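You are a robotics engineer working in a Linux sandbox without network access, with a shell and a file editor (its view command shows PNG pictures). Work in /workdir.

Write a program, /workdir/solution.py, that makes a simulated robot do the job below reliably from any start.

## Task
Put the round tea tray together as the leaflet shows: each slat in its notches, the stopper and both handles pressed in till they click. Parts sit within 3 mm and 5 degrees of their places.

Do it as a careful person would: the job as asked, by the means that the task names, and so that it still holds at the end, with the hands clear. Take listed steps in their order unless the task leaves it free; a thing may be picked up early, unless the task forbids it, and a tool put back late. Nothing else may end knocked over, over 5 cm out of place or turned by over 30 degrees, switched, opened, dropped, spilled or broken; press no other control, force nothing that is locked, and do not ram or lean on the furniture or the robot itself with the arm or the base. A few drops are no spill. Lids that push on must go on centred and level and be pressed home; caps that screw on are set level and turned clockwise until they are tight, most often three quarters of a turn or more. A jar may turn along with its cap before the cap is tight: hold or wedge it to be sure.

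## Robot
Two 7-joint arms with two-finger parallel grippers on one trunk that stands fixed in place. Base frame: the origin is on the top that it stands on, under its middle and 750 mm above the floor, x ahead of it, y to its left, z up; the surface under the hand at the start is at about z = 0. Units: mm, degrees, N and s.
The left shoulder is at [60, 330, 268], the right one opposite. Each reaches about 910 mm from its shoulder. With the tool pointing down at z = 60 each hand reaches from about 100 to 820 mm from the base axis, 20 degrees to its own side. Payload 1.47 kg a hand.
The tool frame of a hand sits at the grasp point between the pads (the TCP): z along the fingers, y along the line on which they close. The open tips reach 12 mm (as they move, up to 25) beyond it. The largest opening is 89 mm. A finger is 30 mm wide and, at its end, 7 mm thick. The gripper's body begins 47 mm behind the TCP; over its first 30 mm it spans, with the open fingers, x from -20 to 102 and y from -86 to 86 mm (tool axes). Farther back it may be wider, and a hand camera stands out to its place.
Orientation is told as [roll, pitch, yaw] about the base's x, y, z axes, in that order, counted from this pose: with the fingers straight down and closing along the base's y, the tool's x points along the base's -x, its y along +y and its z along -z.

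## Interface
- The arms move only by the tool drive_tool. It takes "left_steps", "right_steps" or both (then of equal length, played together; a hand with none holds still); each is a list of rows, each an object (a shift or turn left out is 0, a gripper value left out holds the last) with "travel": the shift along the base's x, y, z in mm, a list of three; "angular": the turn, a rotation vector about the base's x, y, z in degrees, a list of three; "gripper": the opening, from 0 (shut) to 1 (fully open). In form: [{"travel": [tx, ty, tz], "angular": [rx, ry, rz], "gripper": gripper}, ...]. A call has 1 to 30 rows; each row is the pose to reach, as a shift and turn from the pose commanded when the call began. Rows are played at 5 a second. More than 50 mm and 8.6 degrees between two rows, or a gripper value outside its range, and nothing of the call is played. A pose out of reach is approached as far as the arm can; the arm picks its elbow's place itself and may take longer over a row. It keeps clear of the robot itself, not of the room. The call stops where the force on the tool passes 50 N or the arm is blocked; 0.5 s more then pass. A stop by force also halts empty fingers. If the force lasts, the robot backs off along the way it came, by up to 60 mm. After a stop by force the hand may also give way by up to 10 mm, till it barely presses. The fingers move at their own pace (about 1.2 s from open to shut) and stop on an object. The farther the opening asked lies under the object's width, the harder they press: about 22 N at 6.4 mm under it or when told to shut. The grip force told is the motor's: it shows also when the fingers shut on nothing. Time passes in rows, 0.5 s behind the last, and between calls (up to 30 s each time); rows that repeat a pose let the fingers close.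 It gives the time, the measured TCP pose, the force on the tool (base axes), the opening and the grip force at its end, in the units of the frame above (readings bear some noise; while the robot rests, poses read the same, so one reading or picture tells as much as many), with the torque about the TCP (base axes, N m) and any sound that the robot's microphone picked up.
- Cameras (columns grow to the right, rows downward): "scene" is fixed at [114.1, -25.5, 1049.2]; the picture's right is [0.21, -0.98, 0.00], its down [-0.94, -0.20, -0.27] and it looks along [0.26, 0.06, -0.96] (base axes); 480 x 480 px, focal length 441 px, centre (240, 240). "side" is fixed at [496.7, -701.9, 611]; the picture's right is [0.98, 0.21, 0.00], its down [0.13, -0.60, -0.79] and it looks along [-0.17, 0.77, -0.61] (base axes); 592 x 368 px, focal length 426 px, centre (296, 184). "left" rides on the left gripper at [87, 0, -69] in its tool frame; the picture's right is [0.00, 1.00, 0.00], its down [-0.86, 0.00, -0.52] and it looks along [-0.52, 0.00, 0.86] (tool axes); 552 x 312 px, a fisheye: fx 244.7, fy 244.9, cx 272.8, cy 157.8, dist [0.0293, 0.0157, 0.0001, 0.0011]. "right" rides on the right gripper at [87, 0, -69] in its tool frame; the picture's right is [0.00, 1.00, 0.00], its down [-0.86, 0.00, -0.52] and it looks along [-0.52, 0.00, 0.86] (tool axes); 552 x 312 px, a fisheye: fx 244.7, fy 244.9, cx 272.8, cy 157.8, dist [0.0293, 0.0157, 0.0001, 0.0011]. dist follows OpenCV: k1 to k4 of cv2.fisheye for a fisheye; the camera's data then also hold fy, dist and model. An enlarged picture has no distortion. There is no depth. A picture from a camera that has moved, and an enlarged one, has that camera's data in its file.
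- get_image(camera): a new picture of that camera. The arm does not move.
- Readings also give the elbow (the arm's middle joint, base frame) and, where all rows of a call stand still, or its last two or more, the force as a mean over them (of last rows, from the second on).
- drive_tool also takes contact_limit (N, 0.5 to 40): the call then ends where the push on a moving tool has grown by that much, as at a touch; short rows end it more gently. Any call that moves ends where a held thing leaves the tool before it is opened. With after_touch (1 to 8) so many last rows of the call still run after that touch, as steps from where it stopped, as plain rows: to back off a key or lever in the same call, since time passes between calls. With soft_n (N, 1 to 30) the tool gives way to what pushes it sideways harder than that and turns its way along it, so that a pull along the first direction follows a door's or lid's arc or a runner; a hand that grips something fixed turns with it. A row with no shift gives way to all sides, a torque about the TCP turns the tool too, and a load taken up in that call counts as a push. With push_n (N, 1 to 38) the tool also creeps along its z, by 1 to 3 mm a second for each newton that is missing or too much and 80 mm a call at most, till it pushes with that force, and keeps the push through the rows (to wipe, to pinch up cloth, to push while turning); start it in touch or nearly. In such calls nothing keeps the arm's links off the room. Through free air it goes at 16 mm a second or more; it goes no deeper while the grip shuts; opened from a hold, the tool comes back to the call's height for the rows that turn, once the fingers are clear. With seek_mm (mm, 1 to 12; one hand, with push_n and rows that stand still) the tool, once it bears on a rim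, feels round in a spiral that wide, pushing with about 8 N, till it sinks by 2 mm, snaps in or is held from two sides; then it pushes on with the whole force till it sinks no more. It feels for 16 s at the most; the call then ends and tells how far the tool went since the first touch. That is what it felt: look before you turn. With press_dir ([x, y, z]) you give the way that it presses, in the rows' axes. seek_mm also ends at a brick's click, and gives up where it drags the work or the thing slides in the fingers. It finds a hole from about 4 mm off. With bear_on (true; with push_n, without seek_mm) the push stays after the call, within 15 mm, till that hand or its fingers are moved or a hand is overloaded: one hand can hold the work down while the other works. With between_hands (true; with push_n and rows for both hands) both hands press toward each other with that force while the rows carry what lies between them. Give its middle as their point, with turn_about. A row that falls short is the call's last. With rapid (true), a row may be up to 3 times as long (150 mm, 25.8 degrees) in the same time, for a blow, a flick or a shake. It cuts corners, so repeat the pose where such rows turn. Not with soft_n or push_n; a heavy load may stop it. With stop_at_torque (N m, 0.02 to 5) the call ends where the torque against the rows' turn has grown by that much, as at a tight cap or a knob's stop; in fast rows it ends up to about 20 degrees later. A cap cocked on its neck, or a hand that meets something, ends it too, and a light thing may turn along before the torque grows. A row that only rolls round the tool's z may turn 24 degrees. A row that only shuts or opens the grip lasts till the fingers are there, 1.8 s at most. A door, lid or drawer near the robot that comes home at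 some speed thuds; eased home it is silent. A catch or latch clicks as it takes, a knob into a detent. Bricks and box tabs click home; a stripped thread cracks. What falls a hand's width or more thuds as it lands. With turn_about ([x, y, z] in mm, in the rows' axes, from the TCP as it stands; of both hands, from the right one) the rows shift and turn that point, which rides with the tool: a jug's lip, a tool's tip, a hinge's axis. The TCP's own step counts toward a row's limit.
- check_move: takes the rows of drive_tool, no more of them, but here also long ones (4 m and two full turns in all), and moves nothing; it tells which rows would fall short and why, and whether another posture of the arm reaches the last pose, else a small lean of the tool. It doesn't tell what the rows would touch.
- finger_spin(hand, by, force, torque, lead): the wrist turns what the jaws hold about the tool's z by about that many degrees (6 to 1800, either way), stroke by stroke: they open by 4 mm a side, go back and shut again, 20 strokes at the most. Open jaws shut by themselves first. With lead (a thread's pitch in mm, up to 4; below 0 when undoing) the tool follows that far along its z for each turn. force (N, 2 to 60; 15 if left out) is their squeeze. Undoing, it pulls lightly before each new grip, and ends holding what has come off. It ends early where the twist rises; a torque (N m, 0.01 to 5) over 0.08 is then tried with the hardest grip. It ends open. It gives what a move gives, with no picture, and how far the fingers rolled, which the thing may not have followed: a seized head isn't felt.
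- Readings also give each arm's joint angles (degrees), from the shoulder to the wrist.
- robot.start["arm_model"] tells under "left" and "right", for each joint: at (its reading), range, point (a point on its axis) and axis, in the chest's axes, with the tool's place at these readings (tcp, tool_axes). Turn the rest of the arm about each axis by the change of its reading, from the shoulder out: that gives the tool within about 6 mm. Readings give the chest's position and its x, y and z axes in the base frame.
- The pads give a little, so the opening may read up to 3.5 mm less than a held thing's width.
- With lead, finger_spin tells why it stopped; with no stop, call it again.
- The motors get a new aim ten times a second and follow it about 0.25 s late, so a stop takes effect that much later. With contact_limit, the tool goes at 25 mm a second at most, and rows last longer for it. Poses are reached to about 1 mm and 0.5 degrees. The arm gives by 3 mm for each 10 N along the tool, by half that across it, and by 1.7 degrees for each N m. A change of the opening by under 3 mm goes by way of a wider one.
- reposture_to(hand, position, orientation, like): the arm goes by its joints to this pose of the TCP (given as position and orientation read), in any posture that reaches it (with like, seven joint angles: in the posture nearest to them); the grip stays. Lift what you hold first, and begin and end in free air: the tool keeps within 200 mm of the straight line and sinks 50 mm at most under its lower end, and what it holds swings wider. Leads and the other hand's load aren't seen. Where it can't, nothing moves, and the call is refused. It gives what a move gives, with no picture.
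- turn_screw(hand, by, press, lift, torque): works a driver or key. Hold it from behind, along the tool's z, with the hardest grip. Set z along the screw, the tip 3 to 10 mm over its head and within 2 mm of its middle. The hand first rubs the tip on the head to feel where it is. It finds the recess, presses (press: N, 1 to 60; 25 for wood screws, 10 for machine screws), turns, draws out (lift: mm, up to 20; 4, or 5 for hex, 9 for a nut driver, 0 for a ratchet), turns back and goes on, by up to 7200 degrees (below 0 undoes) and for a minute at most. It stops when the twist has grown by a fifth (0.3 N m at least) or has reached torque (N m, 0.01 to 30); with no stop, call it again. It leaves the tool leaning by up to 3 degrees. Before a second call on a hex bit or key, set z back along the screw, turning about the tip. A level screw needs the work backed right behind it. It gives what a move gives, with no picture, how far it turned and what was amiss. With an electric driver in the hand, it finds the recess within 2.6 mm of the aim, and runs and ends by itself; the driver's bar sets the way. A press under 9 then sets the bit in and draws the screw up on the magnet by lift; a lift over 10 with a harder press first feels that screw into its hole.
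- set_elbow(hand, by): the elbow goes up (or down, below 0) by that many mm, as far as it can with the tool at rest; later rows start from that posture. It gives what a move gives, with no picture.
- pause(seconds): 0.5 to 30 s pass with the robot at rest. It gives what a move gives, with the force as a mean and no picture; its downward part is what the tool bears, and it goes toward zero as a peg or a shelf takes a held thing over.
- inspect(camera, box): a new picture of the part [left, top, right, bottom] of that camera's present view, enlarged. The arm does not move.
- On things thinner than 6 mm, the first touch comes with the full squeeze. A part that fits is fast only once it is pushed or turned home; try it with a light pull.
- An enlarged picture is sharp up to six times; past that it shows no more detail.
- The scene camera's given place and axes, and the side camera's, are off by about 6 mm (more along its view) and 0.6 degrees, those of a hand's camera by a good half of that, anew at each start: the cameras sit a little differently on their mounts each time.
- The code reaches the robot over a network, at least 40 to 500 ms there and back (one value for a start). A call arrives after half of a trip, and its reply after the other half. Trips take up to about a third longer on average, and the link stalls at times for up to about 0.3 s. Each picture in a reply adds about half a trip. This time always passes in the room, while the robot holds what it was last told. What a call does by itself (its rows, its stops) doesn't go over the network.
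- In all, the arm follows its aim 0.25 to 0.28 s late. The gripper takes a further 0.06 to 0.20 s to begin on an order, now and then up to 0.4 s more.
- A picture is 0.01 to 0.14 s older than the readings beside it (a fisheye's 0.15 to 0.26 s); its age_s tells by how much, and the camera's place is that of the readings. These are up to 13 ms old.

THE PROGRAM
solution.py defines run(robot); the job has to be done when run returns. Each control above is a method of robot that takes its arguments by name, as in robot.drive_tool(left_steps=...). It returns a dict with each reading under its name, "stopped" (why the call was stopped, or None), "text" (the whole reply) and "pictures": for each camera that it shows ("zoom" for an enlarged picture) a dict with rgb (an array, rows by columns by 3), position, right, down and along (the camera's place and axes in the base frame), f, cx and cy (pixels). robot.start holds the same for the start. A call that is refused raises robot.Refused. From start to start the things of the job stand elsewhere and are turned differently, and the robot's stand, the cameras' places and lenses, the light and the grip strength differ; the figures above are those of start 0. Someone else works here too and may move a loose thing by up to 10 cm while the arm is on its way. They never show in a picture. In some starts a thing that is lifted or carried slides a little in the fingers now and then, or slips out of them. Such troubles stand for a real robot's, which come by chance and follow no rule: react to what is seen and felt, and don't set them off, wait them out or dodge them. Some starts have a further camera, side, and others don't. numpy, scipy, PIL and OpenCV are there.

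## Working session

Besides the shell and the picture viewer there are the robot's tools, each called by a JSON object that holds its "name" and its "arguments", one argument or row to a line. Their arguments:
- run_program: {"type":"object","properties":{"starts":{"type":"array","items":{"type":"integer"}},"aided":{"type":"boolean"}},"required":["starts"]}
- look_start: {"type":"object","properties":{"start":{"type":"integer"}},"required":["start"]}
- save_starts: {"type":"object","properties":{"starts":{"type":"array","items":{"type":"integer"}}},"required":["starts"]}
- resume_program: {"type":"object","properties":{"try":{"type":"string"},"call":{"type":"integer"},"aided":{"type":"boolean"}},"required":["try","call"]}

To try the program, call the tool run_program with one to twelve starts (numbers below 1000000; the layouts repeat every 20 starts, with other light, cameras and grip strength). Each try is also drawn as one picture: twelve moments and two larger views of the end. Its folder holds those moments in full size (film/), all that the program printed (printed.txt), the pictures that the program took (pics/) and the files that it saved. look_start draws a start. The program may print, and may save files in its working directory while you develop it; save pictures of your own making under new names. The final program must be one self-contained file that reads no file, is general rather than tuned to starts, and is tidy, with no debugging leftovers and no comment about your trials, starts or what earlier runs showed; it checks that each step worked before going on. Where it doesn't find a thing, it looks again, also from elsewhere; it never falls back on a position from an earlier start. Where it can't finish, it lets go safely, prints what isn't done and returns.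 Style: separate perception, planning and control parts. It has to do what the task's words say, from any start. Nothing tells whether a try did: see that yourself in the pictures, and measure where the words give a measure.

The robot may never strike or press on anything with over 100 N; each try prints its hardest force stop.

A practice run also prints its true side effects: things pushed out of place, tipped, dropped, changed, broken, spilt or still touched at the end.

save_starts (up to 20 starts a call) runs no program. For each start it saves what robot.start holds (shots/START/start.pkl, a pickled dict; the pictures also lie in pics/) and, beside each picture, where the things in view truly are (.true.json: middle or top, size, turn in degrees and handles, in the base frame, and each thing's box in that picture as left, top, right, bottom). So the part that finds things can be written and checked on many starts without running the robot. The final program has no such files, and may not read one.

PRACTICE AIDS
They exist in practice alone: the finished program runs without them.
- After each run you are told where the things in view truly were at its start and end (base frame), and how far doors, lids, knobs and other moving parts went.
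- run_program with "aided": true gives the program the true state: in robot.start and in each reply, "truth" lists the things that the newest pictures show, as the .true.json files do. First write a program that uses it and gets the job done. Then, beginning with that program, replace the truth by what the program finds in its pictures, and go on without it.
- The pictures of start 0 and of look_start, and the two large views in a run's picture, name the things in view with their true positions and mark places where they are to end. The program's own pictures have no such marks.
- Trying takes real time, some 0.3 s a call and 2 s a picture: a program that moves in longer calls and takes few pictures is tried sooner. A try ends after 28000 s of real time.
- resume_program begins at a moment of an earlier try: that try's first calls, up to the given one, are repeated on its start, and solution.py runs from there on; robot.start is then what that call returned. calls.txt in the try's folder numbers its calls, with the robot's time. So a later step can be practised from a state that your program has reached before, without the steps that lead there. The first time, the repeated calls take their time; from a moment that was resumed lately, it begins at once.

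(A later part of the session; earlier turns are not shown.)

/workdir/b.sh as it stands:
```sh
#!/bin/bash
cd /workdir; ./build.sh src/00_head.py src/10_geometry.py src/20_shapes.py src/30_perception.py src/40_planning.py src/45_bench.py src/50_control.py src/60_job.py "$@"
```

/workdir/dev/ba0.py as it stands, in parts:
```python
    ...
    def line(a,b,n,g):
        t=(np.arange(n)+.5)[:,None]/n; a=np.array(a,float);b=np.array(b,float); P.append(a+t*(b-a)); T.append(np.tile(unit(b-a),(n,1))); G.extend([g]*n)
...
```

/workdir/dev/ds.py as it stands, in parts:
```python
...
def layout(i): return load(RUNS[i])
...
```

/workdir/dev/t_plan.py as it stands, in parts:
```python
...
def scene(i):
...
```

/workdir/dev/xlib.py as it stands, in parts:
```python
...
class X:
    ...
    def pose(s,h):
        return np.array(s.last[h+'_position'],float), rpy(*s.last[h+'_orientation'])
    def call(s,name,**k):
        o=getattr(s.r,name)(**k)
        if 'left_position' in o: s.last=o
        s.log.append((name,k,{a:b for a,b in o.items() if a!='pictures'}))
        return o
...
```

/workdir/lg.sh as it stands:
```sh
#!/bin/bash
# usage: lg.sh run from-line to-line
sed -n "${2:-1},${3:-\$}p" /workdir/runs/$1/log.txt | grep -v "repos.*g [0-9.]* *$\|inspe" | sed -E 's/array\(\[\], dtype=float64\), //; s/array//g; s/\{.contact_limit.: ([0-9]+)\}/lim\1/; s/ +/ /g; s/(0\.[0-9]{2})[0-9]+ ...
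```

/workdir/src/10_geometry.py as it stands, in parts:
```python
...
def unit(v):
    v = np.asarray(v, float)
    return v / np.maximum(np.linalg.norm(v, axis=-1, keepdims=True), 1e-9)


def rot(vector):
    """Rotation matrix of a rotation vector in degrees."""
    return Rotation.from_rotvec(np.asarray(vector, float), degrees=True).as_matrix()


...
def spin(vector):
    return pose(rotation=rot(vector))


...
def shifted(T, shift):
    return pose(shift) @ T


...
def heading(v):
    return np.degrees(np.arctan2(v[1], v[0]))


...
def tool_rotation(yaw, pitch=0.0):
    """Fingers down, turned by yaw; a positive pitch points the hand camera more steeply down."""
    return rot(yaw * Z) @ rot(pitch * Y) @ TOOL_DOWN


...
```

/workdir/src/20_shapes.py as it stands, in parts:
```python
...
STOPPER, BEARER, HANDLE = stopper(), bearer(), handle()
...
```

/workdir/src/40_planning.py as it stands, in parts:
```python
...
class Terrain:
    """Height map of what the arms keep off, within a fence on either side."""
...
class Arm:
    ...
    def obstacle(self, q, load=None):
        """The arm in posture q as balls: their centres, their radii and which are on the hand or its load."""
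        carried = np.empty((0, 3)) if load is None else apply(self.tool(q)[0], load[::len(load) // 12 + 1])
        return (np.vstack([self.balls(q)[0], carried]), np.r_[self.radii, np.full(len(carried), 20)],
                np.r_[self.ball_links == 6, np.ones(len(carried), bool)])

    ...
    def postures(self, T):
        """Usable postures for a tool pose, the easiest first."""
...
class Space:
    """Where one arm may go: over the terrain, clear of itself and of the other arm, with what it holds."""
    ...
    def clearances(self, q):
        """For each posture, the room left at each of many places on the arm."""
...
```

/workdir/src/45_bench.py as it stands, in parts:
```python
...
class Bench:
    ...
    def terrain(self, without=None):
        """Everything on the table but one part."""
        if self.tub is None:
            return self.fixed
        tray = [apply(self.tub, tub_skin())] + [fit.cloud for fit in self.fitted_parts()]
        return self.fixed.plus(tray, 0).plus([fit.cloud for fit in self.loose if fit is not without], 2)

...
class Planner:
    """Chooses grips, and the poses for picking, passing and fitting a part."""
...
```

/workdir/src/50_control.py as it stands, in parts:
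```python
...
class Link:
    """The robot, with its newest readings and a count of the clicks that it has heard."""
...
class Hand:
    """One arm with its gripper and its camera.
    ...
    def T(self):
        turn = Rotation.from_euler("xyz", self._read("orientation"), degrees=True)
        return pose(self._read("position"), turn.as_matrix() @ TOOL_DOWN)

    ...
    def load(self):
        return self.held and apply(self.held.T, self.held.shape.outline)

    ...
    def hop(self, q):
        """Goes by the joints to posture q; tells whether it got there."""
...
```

```bash
cd /workdir && ./lg.sh 011_start110 82 112; sed -n 82,105p runs/011_start103/log.txt | cut -c1-150
```

```text
== fill stopper[0. 0. 15.]
== find_part
 m_part [65, 67] stopper [197.8 -306.5 10.8] yaw 8.3 pitch 2.5 roll -0.9 s 0.76 l 72
== pick stopper[197.8 -306.5 10.8] stopper[0. 0. 15.]
 #68 l (2, 0.25) -> [310.7, 330.1, 337.7] F [-1.2, -0.3, 0.1] o 23.3 
 REFUSED reposture_to reposture_to was refused: it found no way there; nothing moved
 #71 l (2, 0.25) -> [194.8, -24.9, 240.8] F [-0.3, -1.0, -0.4] o 23.3 
 REFUSED reposture_to reposture_to was refused: it found no way there; nothing moved
 #72 l (2, 0.25) -> [194.8, -24.9, 240.8] F [0.3, -0.1, 0.3] o 23.3 
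== grasp left T [196.7 -306.3 35.1] yaw -51.7 pitch 2.0 roll -178.3 grip (14, 0.0, [0., 0., 24.3]) stopper[197.8 -306.5 10.8]
 fit in grasp [74] stopper [197.6 -306.4 11.] yaw 11.5 pitch 1.4 roll -2.0 s 0.90 l 65 from [197.8 -306.5 10.8] yaw 8.3 pitch 2.5 roll -0.9
 fit in grasp [65, 67, 74] stopper [197.7 -306.5 10.8] yaw 7.0 pitch 2.2 roll -1.3 s 0.79 l 70 from [197.8 -306.5 10.8] yaw 8.3 pitch 2.5 roll -0.9
 #75 l (6, [1.7, -0.3, -40.8]) lim5 -> [196.3, -306.5, 51.9] F [0.6, 0.2, -0.2] o 23.3 
 #76 l (11, [0.6, -0.1, -14.]) lim3 -> [196.2, -306.4, 51.8] F [0.1, -0.3, -0.2] o 23.3 
 #77 l (2, 0.0) -> [196.2, -306.4, 51.8] F [0.5, 0.5, 0.3] o 0.1 
 SETBACK grasp Setback the fingers did not close on it as they should
 SETBACK pick Setback the fingers did not close on it as they should
== recover
 #78 l (2, 0.04) -> [196.2, -306.4, 51.7] F [-0.5, -0.3, 0.3] o 3.9 
 #79 l (9, [-2.8, 0.5, 59.9]) lim8 -> [193.2, -305.5, 112.5] F [-0.1, 0.6, 0.9] o 3.9 
 #80 l (2, [0., 0., 1.]) lim8 -> [193.4, -305.5, 113.3] F [-0.1, 0.4, 0.1] o 3.9 
== find_part
 spot_parts [6, 12, 18, 25, 31, 37] handle [ 298.7 -240.3   26.6] yaw 1.1 pitch -0.6 roll -1.1 s 0.70 l 256 16.5s
== fill stopper[ 0.  0. 15.]  [real 192 cpu 37]
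== find_part   [real 192 cpu 37]
  #64 t=102 repos l   -> [309.6, 330.1, 337.4] F [-0.3, -0.3, -0.1] o 89.0 g 0.1  
  #65 t=104 repos r   -> [179.0, -223.5, 88.6] F [-0.4, 0.9, -0.1] o 88.8 g 0.1  
  #66 t=104 inspe r  {'box': [206, 65, 337, 203]}  
  #67 t=105 repos r   -> [188.9, -246.5, 88.7] F [0.0, 0.2, -0.2] o 88.8 g 0.2  
  #68 t=105 inspe r  {'box': [220, 78, 333, 199]}  
 measure_part [66, 68] stopper [ 150.8 -248.5   10.3] yaw -92.1 pitch -0.2 roll 0.9 s 0.77 l 71 0.9s
== pick stopper[ 150.8 -248.5   10.3]  stopper[ 0.  0. 15.] [real 229 cpu 40]
  #69 t=118 drive l (2, array([], dtype=float64), 0.25842696629213485)  -> [309.6, 329.7, 337.7] F [0.8, -0.7, 0.0] o 22.7 g 0.1  
  #70 t=120 repos r   -> [310.1, -329.9, 338.0] F [-0.6, 0.4, -0.7] o 88.8 g 0.0  
  #71 t=122 repos l   -> [405.0, 57.6, 265.7] F [0.2, -0.6, 0.2] o 22.7 g 0.1  
   REFUSED reposture_to reposture_to was refused: it found no way there; nothing moved
  #72 t=124 drive l (2, array([], dtype=float64), 0.25842696629213485)  -> [404.5, 57.0, 265.8] F [-0.7, 0.5, 0.8] o 22.7 g 0.0  
   REFUSED reposture_to reposture_to was refused: it found no way there; nothing moved
  #73 t=125 drive l (2, array([], dtype=float64), 0.25842696629213485)  -> [404.6, 57.1, 265.8] F [-0.1, -0.4, -1.1] o 22.7 g 0.0  
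   REFUSED reposture_to reposture_to was refused: it found no way there; nothing moved
  #74 t=126 drive l (2, array([], dtype=float64), 0.25842696629213485)  -> [404.6, 57.1, 265.8] F [-0.1, -0.6, -0.8] o 22.7 g 0.1  
   REFUSED reposture_to reposture_to was refused: it found no way there; nothing moved
   SETBACK pick Setback no grip reaches it
== recover  [real 264 cpu 50]
== find_part   [real 264 cpu 50]
  #75 t=129 repos l   -> [309.9, 330.1, 337.7] F [-0.1, -0.5, 0.2] o 22.7 g 0.2  
```

```bash
cd /workdir/dev && cat > t_near.py <<'EOF'
from t_plan import *
b,arms=scene(3); arm=arms[0]
S=layout(3)[2]; print(np.array(S['arm_model']['right']['range']).tolist(), arm.points.round())
f=[f for f in b.loose if f.shape is STOPPER][0]; P=Planner(b); c=f.T[:3,3]; out=unit((c-arm.shoulder)*(1,1,0)); print(c)
sp=Space(arm,b.terrain(f),23)
for lean in(0,15,25,30,35,40,45,55):
  for side in (0,25,-25):
    row=[]
    for yaw in range(0,360,45):
        R=rot(lean*(rot(side*Z)@np.cross(Z,out)))@tool_rotation(heading(out)+yaw); T=pose(c+3*Z-24.5*R[:,2],R)
        Q=arm.postures(T)
        if len(Q): cl=sp.clearances(Q); k=cl[:,len(sp.skin):].min(1).argmax(); row.append('%4.0f/%3.0f'%(cl[k,len(sp.skin):].min(),cl[k,:len(sp.skin)].min()))
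        else: row.append('   -    ')
    print(lean,side,*row, Q[0].round() if len(Q) else '')
EOF
python t_near.py
```

```text
[[-175.0, 175.0], [-116.0, 118.0], [-175.0, 175.0], [-3.0, 181.0], [-175.0, 175.0], [-95.0, 178.0], [-175.0, 175.0]] [[  60. -330.  268.]
 [  60. -330.  268.]
 [  60. -330.  561.]
 [ 103. -301.  561.]
 [ 394. -110.  518.]
 [ 394. -110.  518.]
 [ 458.  -68.  421.]]
[ 150.82 -247.39   10.51]
0 0    -        -        -        -        -        -        -        -     
0 25    -        -        -        -        -        -        -        -     
0 -25    -        -        -        -        -        -        -        -     
15 0    -        -        -        -        -        -        -        -     
15 25    -        -        -        -        -        -        -        -     
15 -25    -        -        -        -        -        -        -        -     
25 0    -        -        -        -        -        -        -        -     
25 25    -        -        -        -        -        -        -        -     
25 -25    -        -        -        -        -        -        -        -     
30 0    -       44/  1   45/ -2   45/  1   45/  4   45/  1   45/ -2   44/  1 [  42.  -14.    0.  169.   -0.   55. -135.]
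30 25    5/  2   32/  3   43/  2   43/  2   43/  2   43/  3   43/  2   43/  2 [  54.  -16.    0.  171.   -8.   54. -117.]
30 -25    5/  2   43/  2   43/  2   43/-16   43/  2   43/  2   43/  2   32/  3 [  53.  -17.  -25.  171.   -1.   54. -146.]
35 0    -       48/ -0   48/ -9   48/ -7   48/ -9   48/ -0   48/ -9   48/ -6 [  42.   -8.    0.  165.   -0.   58. -135.]
35 25   16/  1   40/  1   46/ -0   46/-10   46/  1   46/  1   46/ -0   46/-10 [  55.   -9.    0.  166.   -8.   57. -116.]
35 -25   16/  1   46/  0   46/ -6   46/-28   46/  1   46/  0   46/ -6   40/  1 [  53.  -10.  -25.  166.    3.   57. -150.]
40 0    -       52/ -2   52/-16   52/-17   52/-22   52/ -2   52/-16   52/-10 [  42.   -2.    0.  161.   -0.   61. -135.]
40 25    -       49/ -0   49/ -7   49/-17   49/ -3   49/ -0   49/ -7   49/-17 [  56.   -3.    0.  162.   -8.   60. -115.]
40 -25    -       49/ -1   49/-12   49/-39   49/-14   49/ -1   49/-12   49/ -0 [  29.   -3.    0.  162.    8.   60. -155.]
45 0    -       44/ -5   44/-23   44/-26   44/-33   44/ -9   44/-23   44/-14 [  42.    4.    0.  156.   -0.   64. -135.]
45 25   39/ -2   53/ -1   53/-16   53/-24   53/-17   53/ -2   53/-16   53/-24 [  57.    3.    0.  158.   -8.   64. -114.]
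45 -25   38/ -2   38/ -3   38/-20   38/-51   38/-25   38/ -3   38/-20   38/ -1 [   3.    4.   25.  158.    7.   64. -155.]
55 0    -       51/-18   51/-36   51/-45   51/-53   51/-24   51/-36   51/-23 [  42.   15.    0.  148.   -0.   72. -135.]
55 25   25/ -5   25/-10   25/-30   25/-32   25/-45   25/-25   25/-30   25/-32 [  58.   14.    0.  149.   -8.   71. -113.]
55 -25   15/-15   15/ -7   15/-32   15/-74   15/-44   15/-16   15/-32   15/-10 [   0.   16.   25.  149.    2.   70. -151.]
```

```bash
cd /workdir && cat > dev/x_reach.py <<'EOF'
import pickle
def run(robot):
    S=pickle.load(open('/workdir/shots/10/start.pkl','rb'))
    link=Link(robot)
    class R: start=dict(robot.start,pictures=S['pictures'])
    l2=Link(R); L=Hand(l2,'left'); Rt=Hand(l2,'right'); L.link=Rt.link=link
    def txt(r): return ' | '.join(l for l in r['text'].split('\n') if not l.startswith(('left_','right_','chest','clock')))[:330]
    print(L.q,Rt.q,L.T[:3,3])
    print(txt(link.call('check_move',left_steps=[{'travel':[0,0,-5*k]} for k in (1,2,3)])))
    print('balls',Space(L.arm,Terrain((-700,700)),23,other=Rt.arm.obstacle(Rt.q)).clearances(L.q)[0,-len(L.arm.radii):].round())
    # move the right arm farther away
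    Rt.hop(Rt.arm.postures(pose((120,-610,388),tool_rotation(180)))[0])
    print(txt(link.call('check_move',left_steps=[{'travel':[0,0,-5*k]} for k in (1,2,3)])))
    L.line(shifted(L.aim,(0,60,150)),40); L.hop(L.arm.postures(pose((310,330,338),tool_rotation(180)))[0]); 
    Rt.hop(Rt.arm.postures(pose((310,-330,338),tool_rotation(180)))[0])
    T=pose((260,-330,90),tool_rotation(180)); Rt.hop(Rt.arm.postures(T)[0])
    for lean in (0,15,30):
      for yaw in (180,0):
        T=pose((290,-330,80),rot(lean*Y)@tool_rotation(yaw)@rot(5*Z)); Q=Rt.arm.postures(T)
        if not len(Q): T=T@spin(25*Z); Q=Rt.arm.postures(T)
        Rt.hop(Q[0])
        print(lean,yaw,txt(link.call('check_move',right_steps=[{'travel':[-10*k,0,0]} for k in range(1,18)])))
        Rt.line(shifted(Rt.aim,-150*X),12); print('   ',Rt.T[:3,3],Rt.q,'my room',Space(Rt.arm,Terrain((-700,700)),89).clearances(Rt.q).min().round())
        Rt.aim=Rt.T; Rt.line(shifted(Rt.aim,100*X),25)
EOF
./b.sh dev/x_reach.py
```

```text
1987 solution.py
```

{"name": "resume_program", "arguments": {
  "try": "011_start110",
  "call": 76
}}

```text
start 110: the program crashed; ended at 155 s after 2 calls; force stops 0; side effects: none; picture: runs/012_start110/film.png
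truly, at the start (base frame, mm): longest dark slat middle [296.0, 226.0, 20.0], turned 0.0 degrees; long pale slat middle [296.0, 168.0, 20.0], turned 0.0 degrees; long pale slat middle [296.0, 284.0, 20.0], turned 0.0 degrees; short dark slat middle [296.0, 197.0, 20.0], turned 0.0 degrees; short dark slat middle [327.0, 380.0, 17.0], turned 0.0 degrees; short pale slat middle [469.0, 317.0, 13.0], turned -143.0 degrees; short pale slat middle [546.0, 228.0, 7.0], turned 73.0 degrees; notched bearer middle [304.0, -165.0, 20.0], turned 4.0 degrees; notched bearer middle [306.0, -201.0, 20.0], turned 4.0 degrees; brass handle middle [320.0, -258.0, 30.0], turned 79.0 degrees; brass handle middle [518.0, -293.0, 22.0], turned 113.0 degrees; red drain stopper middle [197.0, -306.0, 11.0], turned -95.0 degrees; kettle lid middle [506.0, -172.0, 207.0], turned to 80.0 degrees (shut 0.0, open 80.0); kettle lid button middle [502.0, -195.0, 148.0], slid to -0.0 (shut 0.0, open 3.0); electric kettle middle [511.0, -140.0, 74.0], turned -99.0 degrees; stoneware cup middle [468.0, -13.0, 35.0], turned 111.0 degrees
truly, at the end (base frame, mm): longest dark slat middle [296.0, 226.0, 20.0], turned 0.0 degrees; long pale slat middle [296.0, 168.0, 20.0], turned 0.0 degrees; long pale slat middle [296.0, 284.0, 20.0], turned 0.0 degrees; short dark slat middle [296.0, 197.0, 20.0], turned 0.0 degrees; short dark slat middle [327.0, 380.0, 17.0], turned 0.0 degrees; short pale slat middle [469.0, 317.0, 13.0], turned -143.0 degrees; short pale slat middle [546.0, 228.0, 7.0], turned 73.0 degrees; notched bearer middle [304.0, -165.0, 20.0], turned 4.0 degrees; notched bearer middle [306.0, -201.0, 20.0], turned 4.0 degrees; brass handle middle [320.0, -258.0, 30.0], turned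 79.0 degrees; brass handle middle [518.0, -293.0, 22.0], turned 113.0 degrees; red drain stopper middle [197.0, -306.0, 11.0], turned -95.0 degrees; bearer board middle [308.0, -227.0, 9.0], turned -86.0 degrees; cleaning cloth middle [395.0, -461.0, 5.0]; kettle lid middle [506.0, -172.0, 207.0], turned to 80.0 degrees (shut 0.0, open 80.0); kettle lid button middle [502.0, -195.0, 148.0], slid to -0.0 (shut 0.0, open 3.0)
truly, parts that move: kettle lid turns from 0 (shut) to 80 (open) degrees: 80 at the start, 80 to 80 on the way, 80 at the end; kettle lid button slides from 0 (shut) to 3 (open) mm: -0 at the start, -0 to -0 on the way, -0 at the end; earbud case lid turns from 0 (shut) to 100 (open) degrees: -0 at the start, -0 to -0 on the way, -0 at the end; kettle switch turns from 0 (shut) to 14 (open) degrees: 0 at the start, 0 to 0 on the way, 0 at the end
[ 62.3  48.3  23.   79.3 -23.7  55.9  39.8] [-3.000e-01 -4.480e+01  1.000e-01  1.357e+02  1.000e-01  8.910e+01
 -1.000e-01] [ 196.7 -306.    52.4]
left hand would fall short: row 1, 2, 3 (row 1: the arm would meet the robot's body; short by 5.0 mm and 0.0 degrees; no clear posture reaches the last pose from here; it does with the tool turned by [-9.0, 12.0, -1.0] degrees about the base axes)
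balls [518. 518. 518. 518. 518. 518. 522. 498. 476. 455. 436. 418. 402. 387.
 358. 324. 329. 326. 329. 299. 269. 239. 210. 216. 188. 163. 140. 119.
  90.  62.  38.  38.  25.  17.   9.   5.   9.   2.   3.  90.  27.]
Traceback (most recent call last):
  File "solution.py", line 1975, in run
    Rt.hop(Rt.arm.postures(pose((120,-610,388),tool_rotation(180)))[0])
    ~~~~~~^^^^^^^^^^^^^^^^^^^^^^^^^^^^^^^^^^^^^^^^^^^^^^^^^^^^^^^^^^^^^
  File "solution.py", line 1460, in hop
    reply = self.link.call("reposture_to", hand=self.side, position=T[:3, 3].tolist(),
  File "solution.py", line 1361, in call
    raise Blocked(f"{name} was refused: {refusal}") from None
<run_path>.Blocked: reposture_to was refused: it found no way there; nothing moved
```

```bash
cd /workdir && ls && wc -l src/*.py && cat src/00_head.py src/10_geometry.py src/20_shapes.py
```

```text
__pycache__
b.sh
build.sh
build_x.sh
dev
lg.sh
mont.py
old
pics
runs
shots
solution.py
src
start0
truths.py
   19 src/00_head.py
  129 src/10_geometry.py
  206 src/20_shapes.py
  463 src/30_perception.py
  281 src/40_planning.py
  235 src/45_bench.py
  167 src/50_control.py
  447 src/60_job.py
 1947 total
"""Puts the round tea tray together in the leaflet's order.

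The hand cameras survey the table, are calibrated on the tub and then measure
each part before it is gripped, in the fingers and after it is fitted. A part
that lies the wrong way up is passed from one hand to the other.

Sections: geometry, shapes, perception, planning, control, the job.
"""
import itertools
from contextlib import suppress
from dataclasses import dataclass
from functools import lru_cache, partial

import cv2
import numpy as np
from scipy import ndimage
from scipy.optimize import linear_sum_assignment
from scipy.spatial import ConvexHull, cKDTree
from scipy.spatial.transform import Rotation
# ======================================================================
# Geometry: poses are 4 x 4 matrices, lengths mm, angles degrees
# ======================================================================

X, Y, Z = np.eye(3)
TOOL_DOWN = np.diag([-1.0, 1.0, -1.0])


def unit(v):
    v = np.asarray(v, float)
    return v / np.maximum(np.linalg.norm(v, axis=-1, keepdims=True), 1e-9)


def rot(vector):
    """Rotation matrix of a rotation vector in degrees."""
    return Rotation.from_rotvec(np.asarray(vector, float), degrees=True).as_matrix()


def rotvec(matrix):
    return Rotation.from_matrix(matrix).as_rotvec(degrees=True)


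def pose(position=(0, 0, 0), rotation=None):
    T = np.eye(4)
    T[:3, 3] = position
    if rotation is not None:
        T[:3, :3] = rotation
    return T


def spin(vector):
    return pose(rotation=rot(vector))


def inv(T):
    return pose(-T[:3, :3].T @ T[:3, 3], T[:3, :3].T)


def apply(T, points):
    return np.asarray(points, float) @ T[:3, :3].T + T[:3, 3]


def shifted(T, shift):
    return pose(shift) @ T


def nudged(T, step):
    """T moved in its own frame by three shifts and a rotation vector."""
    return T @ pose(step[:3], rot(step[3:]))


def blend(A, B, share):
    """The pose that share of the straight way from A to B."""
    turn = rotvec(B[:3, :3] @ A[:3, :3].T)
    return pose(A[:3, 3] + share * (B[:3, 3] - A[:3, 3]), rot(share * turn) @ A[:3, :3])


def gap(A, B):
    """Distance and angle between two poses."""
    return np.linalg.norm(A[:3, 3] - B[:3, 3]), np.linalg.norm(rotvec(A[:3, :3].T @ B[:3, :3]))


def angle_between(a, b):
    return np.degrees(np.arccos(np.clip(unit(a) @ unit(b), -1, 1)))


def heading(v):
    return np.degrees(np.arctan2(v[1], v[0]))


def frame_from(x=None, y=None, z=None):
    """Rotation with two given axes; z, or else x, is kept exactly."""
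    if z is not None:
        z = unit(z)
        y = unit(np.cross(z, x if x is not None else np.cross(y, z)))
        return np.column_stack([np.cross(y, z), y, z])
    x = unit(x)
    z = unit(np.cross(x, y))
    return np.column_stack([x, np.cross(z, x), z])


def tool_rotation(yaw, pitch=0.0):
    """Fingers down, turned by yaw; a positive pitch points the hand camera more steeply down."""
    return rot(yaw * Z) @ rot(pitch * Y) @ TOOL_DOWN


def ring(radius, z, count, centre=(0, 0)):
    t = np.linspace(0, 2 * np.pi, count, endpoint=False)
    return np.column_stack([centre[0] + radius * np.cos(t), centre[1] + radius * np.sin(t), np.full(count, float(z))])


class Boxes:
    """Boxes along the axes of one frame, each given as (x0, x1, y0, y1, z0, z1)."""

    def __init__(self, limits, T=None):
        self.limits = np.asarray(limits, float).reshape(-1, 3, 2)
        self.low, self.high = self.limits.min(2), self.limits.max(2)
        self.T = np.eye(4) if T is None else T

    def at(self, T):
        return Boxes(self.limits, T)

    def distance(self, points):
        """Signed distance of each point from the nearest box."""
        p = apply(inv(self.T), points)[:, None]
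        out = np.maximum(self.low - p, p - self.high)
        return (np.linalg.norm(np.maximum(out, 0), axis=2) + np.minimum(out.max(2), 0)).min(1)

    def hides(self, points, eye, margin=0.0):
        """Which points a box covers as seen from eye."""
        back = inv(self.T)
        origin = apply(back, eye)
        ray = (apply(back, points) - origin)[:, None] + 1e-9
        a, b = (self.low - margin - origin) / ray, (self.high + margin - origin) / ray
        enter, leave = np.minimum(a, b).max(2), np.maximum(a, b).min(2)
        return ((enter < leave) & (enter < 1) & (enter > 0)).any(1)

    def corners(self):
        pick = np.array(list(itertools.product((0, 1), repeat=3)), bool)
        return apply(self.T, np.where(pick[None], self.high[:, None], self.low[:, None]))

    def surface(self, step):
        """Points on the boxes' faces."""
        clouds = []
        for low, high in zip(self.low, self.high):
            lines = [np.linspace(a, b, int(np.ceil((b - a) / step)) + 1) for a, b in zip(low, high)]
            p = np.stack(np.meshgrid(*lines, indexing="ij"), -1).reshape(-1, 3)
            clouds.append(p[((p == low) | (p == high)).any(1)])
        return apply(self.T, np.vstack(clouds))
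# ======================================================================
# Shapes: the gripper, the tub and the parts, with the ways to hold them
# ======================================================================

FULL_OPENING = 89.0
HALF_FINGER = 15.5
CAMERA_MOUNT = pose((86.7, 0, -69.2), frame_from(x=Y, z=(-0.5177, 0, 0.8556)))


def tip_reach(opening):
    """How far the finger tips stand beyond the TCP."""
    return np.sqrt(55.0 ** 2 - (opening / 2 - 9) ** 2) - 30.2


def gripper_boxes(opening):
    """The gripper in its tool frame; the first four boxes are the fingers."""
    y, tip, x = opening / 2, tip_reach(opening), HALF_FINGER
    fingers = [(-x, x, s * y, s * (y + 7), tip - 40, tip) for s in (1, -1)]
    fingers += [(-9, 9, s * (y + 7), s * (y + 13.5), tip - 40, tip - 10.5) for s in (1, -1)]
    linkage = [(-x, x, s * max(y - 8, 0), s * (y + 19), tip - 56, tip - 38) for s in (1, -1)]
    linkage += [(-x, x, -52 - 0.38 * opening, 52 + 0.38 * opening, -85, tip - 54)]
    body = [(-22, 30, -52, 52, -80, -46), (-38, 38, -52, 52, -175, -78), (-57, -33, -16, 16, -119, -80),
            (70, 110, -14, 14, -98, -62), (30, 85, -14, 14, -125, -80), (-38, 38, -38, 38, -250, -175)]
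    return Boxes(fingers + linkage + body)


@lru_cache(maxsize=64)
def gripper_skin(opening):
    """Points on the gripper, dense on the fingers."""
    limits = gripper_boxes(opening).limits
    return np.vstack([Boxes(limits[:4]).surface(4), Boxes(limits[4:7]).surface(12), Boxes(limits[7:]).surface(22)])


def tint(red=0.0, yellow=0.0, light=0.0):
    """Weights on log R, G, B that measure red over green, green over blue, and brightness."""
    return np.array([red, yellow - red, -yellow], np.float32) + np.float32(light / 3)


LIGHT = tint(light=1)
# A finish is the tint by which it stands out, and the range of its red against its yellow.
PALE, DARK = (tint(0.3, 0.8, 0.18), (-9, 0.055)), (tint(1, -0.2, 0.06), (0.035, 0.6))
BRASS, RED = (tint(0, 0.7, 0.12), (-9, 0.07)), (tint(0.6, -0.2, 0), (0.45, 9))


def block(x0, x1, y0, y1, z0, z1):
    return np.array(list(itertools.product((x0, x1), (y0, y1), (z0, z1))), float)


def turned(*profile, x=0.0):
    """Corners of an upright round piece with the given (radius, height) rings."""
    return np.vstack([ring(radius, z, 24, (x, 0)) for radius, z in profile])


@dataclass
class Grip:
    T: np.ndarray       # the tool in the part's frame
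    width: float
    cost: float
    fits: bool          # the part can be fitted in this grip


def grips(point, approach, closing, width, cost=0.0, fits=False, leans=(0, 15, -15, 30, -30)):
    """Grips whose finger tips reach down to point, both ways round and leaning about the closing line."""
    found = []
    for sign, lean in itertools.product((1, -1), leans):
        upright = frame_from(y=sign * np.asarray(closing), z=approach)
        R = upright @ rot(lean * Y)
        low_corner = -np.sign(lean) * HALF_FINGER * R[:, 0]
        aside = low_corner @ upright[:, 0] * (1 - 0.8 * min(abs(lean) / 30, 1))
        tips = np.asarray(point, float) - low_corner + aside * upright[:, 0]
        found.append(Grip(pose(tips - tip_reach(width) * R[:, 2], R), width, cost + (lean / 20) ** 2, fits))
    return found


class Shape:
    """A part as convex pieces about its middle: x along it, z up when it is fitted."""

    def __init__(self, name, finish, pieces, symmetries, holds):
        self.name, self.kind, self.pieces, self.symmetries = name, name.split()[-1], pieces, symmetries
        self.tint, self.shade = finish
        self.long = self.kind in ("slat", "bearer")
        self.corners = np.vstack(pieces)
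        self.size = np.ptp(self.corners, axis=0)
        self.grips = sorted(holds, key=lambda grip: grip.cost)
        self.skin = np.vstack([self._skin(piece) for piece in pieces])
        self.outline = self.skin[np.unique(np.floor(self.skin / 5), axis=0, return_index=True)[1]]

    @staticmethod
    def _skin(piece):
        lines = [np.linspace(a, b, int((b - a) / 1.2) + 2) for a, b in zip(piece.min(0), piece.max(0))]
        grid = np.stack(np.meshgrid(*lines), -1).reshape(-1, 3)
        faces = ConvexHull(piece).equations
        outside = (grid @ faces[:, :3].T + faces[:, 3]).max(1)
        return grid[(outside < 0.1) & (outside > -1.2)]

    def lying_at(self, position, turn):
        """The ways in which the part may rest at a place; turn is the heading of a long part."""
        ways = {"slat": [(turn, 0), (turn, 90)],
                "bearer": [(turn, roll) for roll in (0, 90, -90, 180)],
                "handle": [(yaw, roll) for yaw in range(0, 360, 30) for roll in (0, 90) if roll or yaw < 180],
                "stopper": [(0, 0), (0, 180)] + [(yaw, roll) for yaw in range(0, 360, 45) for roll in (40, 100)]}
        return [pose(position, rot(yaw * Z) @ rot(roll * X)) for yaw, roll in ways[self.kind]]

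    def error(self, A, B):
        """Distance and angle between two poses of the part, allowing for its symmetry."""
        if self.kind == "stopper":
            return gap(A, B)[0], angle_between(A[:3, 2], B[:3, 2])
        return min((gap(A @ S, B) for S in self.symmetries), key=lambda pair: pair[1])


HALF_TURN = [pose(), spin(180 * Z)]
NOTCH_PITCH = 23.0


def slat(name, finish, length):
    profile = (5.8, -7), (6.5, -6.3), (6.5, 6.3), (5.8, 7)
    pieces = [np.vstack([turned(*profile, x=s * (length / 2 - 6.5)) for s in (1, -1)])]
    holds = []
    for x, s in itertools.product((0, 15, -15, 35, -35, 50, -50), (1, -1)):
        if abs(x) < length / 2 - 5:
            holds += grips((x, 0, 0), -s * Z, Y, 13, (x / 20) ** 2, fits=True)
            holds += grips((x, -s, 0), -s * Y, Z, 14, abs(abs(x) - 40) / 8)
    return Shape(name, finish, pieces, HALF_TURN + [spin(180 * X), spin(180 * Y)], holds)


def bearer():
    pieces = [block(-79, 79, -4, 4, -12, 6)]
    for middle in NOTCH_PITCH * np.arange(-3.5, 4):
        a, b = np.clip([middle - 4.6, middle + 4.6], -79, 79)
        top = np.where(np.abs([a, b]) < 79, [a + 1.5, b - 1.5], [a, b])
        pieces.append(np.vstack([block(a, b, -4, 4, 5, 10.5), block(*top, -4, 4, 11, 12)]))
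    holds = []
    for x in (0, 15, -15, 28, -28):
        holds += grips((x, 0, -2), -Z, Y, 8, (x / 20) ** 2, fits=True)
    for x, s in itertools.product((23, -23, 46, -46, 68, -68), (1, -1)):
        holds += grips((x, -2 * s, 0), -s * Y, Z, 24, abs(abs(x) - 46) / 15, leans=(0, 10, -10))
        holds += grips((x, 0, 2 * s), s * Z, Y, 8, abs(abs(x) - 46) / 15)
    return Shape("bearer", PALE, pieces, HALF_TURN, holds)


def handle():
    def section(s, angle):
        out = np.array([s * np.cos(np.radians(angle)), 0, np.sin(np.radians(angle))])
        return np.array([s * 11, 0, 7.5]) + 10 * out + ring(4, 0, 16)[:, :2] @ np.array([out, Y])

    pieces = [np.vstack([section(1, 90), section(-1, 90)])]
    for s in (1, -1):
        pieces += [np.vstack([section(s, a), section(s, a + 22.5)]) for a in np.arange(0, 90, 22.5)]
        pieces += [turned((r, z0), (r, z1), x=21 * s) for r, z0, z1 in ((4, -12, 7.5), (5.5, -14.5, -11.5), (3, -21.5, -14))]
    holds = []
    for s in (1, -1):
        holds += grips((8 * s, 0, 0), -Z, Y, 8, fits=True, leans=(0, 15, -15, 30, -30))
        holds += grips((5 * s, 0, 0), -Z, Y, 8, 0.3, fits=True, leans=(0, 15, -15))
        holds += grips((0, -3 * s, 5), -s * Y, X, 50, leans=(0, 10, -10, 20, -20))
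        holds += grips((0, -3 * s, 9), -s * Y, X, 50, 1, leans=(0, 10, -10))
        holds += grips((0, -3 * s, -14), -s * Y, X, 53, 2, leans=(0, 10, -10))
    holds += grips((0, 0, -6), -Z, X, 50, 5, fits=True)
    return Shape("handle", BRASS, pieces, HALF_TURN, holds)


def stopper():
    pieces = [turned((5, -11), (5, -4)), turned((9.5, -5), (9.5, -2)), turned((7, -3), (7, 9.5), (5.8, 11))]
    turns = [spin(angle * Z) for angle in range(0, 360, 30)]
    holds = grips((0, 0, -0.5), -Z, Y, 14, fits=True, leans=(0, 15, 30, 45))
    holds += grips((0, 0, 3.5), -Z, Y, 14, 1, fits=True, leans=(0, 20))
    holds += grips((0, 0, -1), Z, Y, 19, leans=(0, 20))
    holds += grips((0, 0, -6), Z, Y, 10, 1, leans=(0,))
    holds += grips((-5, 0, -15), -X, Y, 19, leans=(0,))
    holds = [Grip(S @ grip.T, grip.width, grip.cost, grip.fits) for grip in holds for S in turns]
    return Shape("stopper", RED, pieces, turns, holds)


STOPPER, BEARER, HANDLE = stopper(), bearer(), handle()
SLATS = [slat("longest dark slat", DARK, 168), slat("long pale slat", PALE, 161),
         slat("short dark slat", DARK, 138), slat("short pale slat", PALE, 84)]

# The tub's frame: x along the bearers, y from ear to ear, z up from the table.
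TUB_RADIUS, TUB_HEIGHT, TUB_FLOOR = 95.0, 42.0, 10.0
BEARER_Y, HOLE_X, HOLE_Y = 26.3, 21.0, 106.1


@dataclass(eq=False)
class Place:
    """Where a part belongs in the tub's frame; it enters its seat depth mm above that."""
    shape: Shape
    T: np.ndarray
    depth: float
    clicks: bool = False


def leaflet():
    """The places in the order in which they are filled."""
    places = [Place(STOPPER, pose((0, 0, TUB_FLOOR + 5)), 6, clicks=True)]
    places += [Place(BEARER, pose((0, s * BEARER_Y, TUB_FLOOR + 12)), 12) for s in (1, -1)]
    for notch in (0, 1, -1, 2, -2, 3, -3):
        places.append(Place(SLATS[abs(notch)], pose((notch * NOTCH_PITCH, 0, TUB_FLOOR + 25), rot(90 * Z)), 6))
    return places + [Place(HANDLE, pose((0, s * HOLE_Y, TUB_HEIGHT + 14.5)), 7, clicks=True) for s in (1, -1)]


@lru_cache(maxsize=1)
def tub_skin():
    """Points over the tub's floor, rim and ears."""
    x, y = np.mgrid[-96:96:0.7, -116:116:0.7].reshape(2, -1)
    radius = np.hypot(x, y)
    inside = (radius < TUB_RADIUS) | ((np.abs(x) < 32) & (np.abs(y) < 115.2))
    return np.column_stack([x, y, np.where(radius > 88, TUB_HEIGHT, TUB_FLOOR)])[inside]
```

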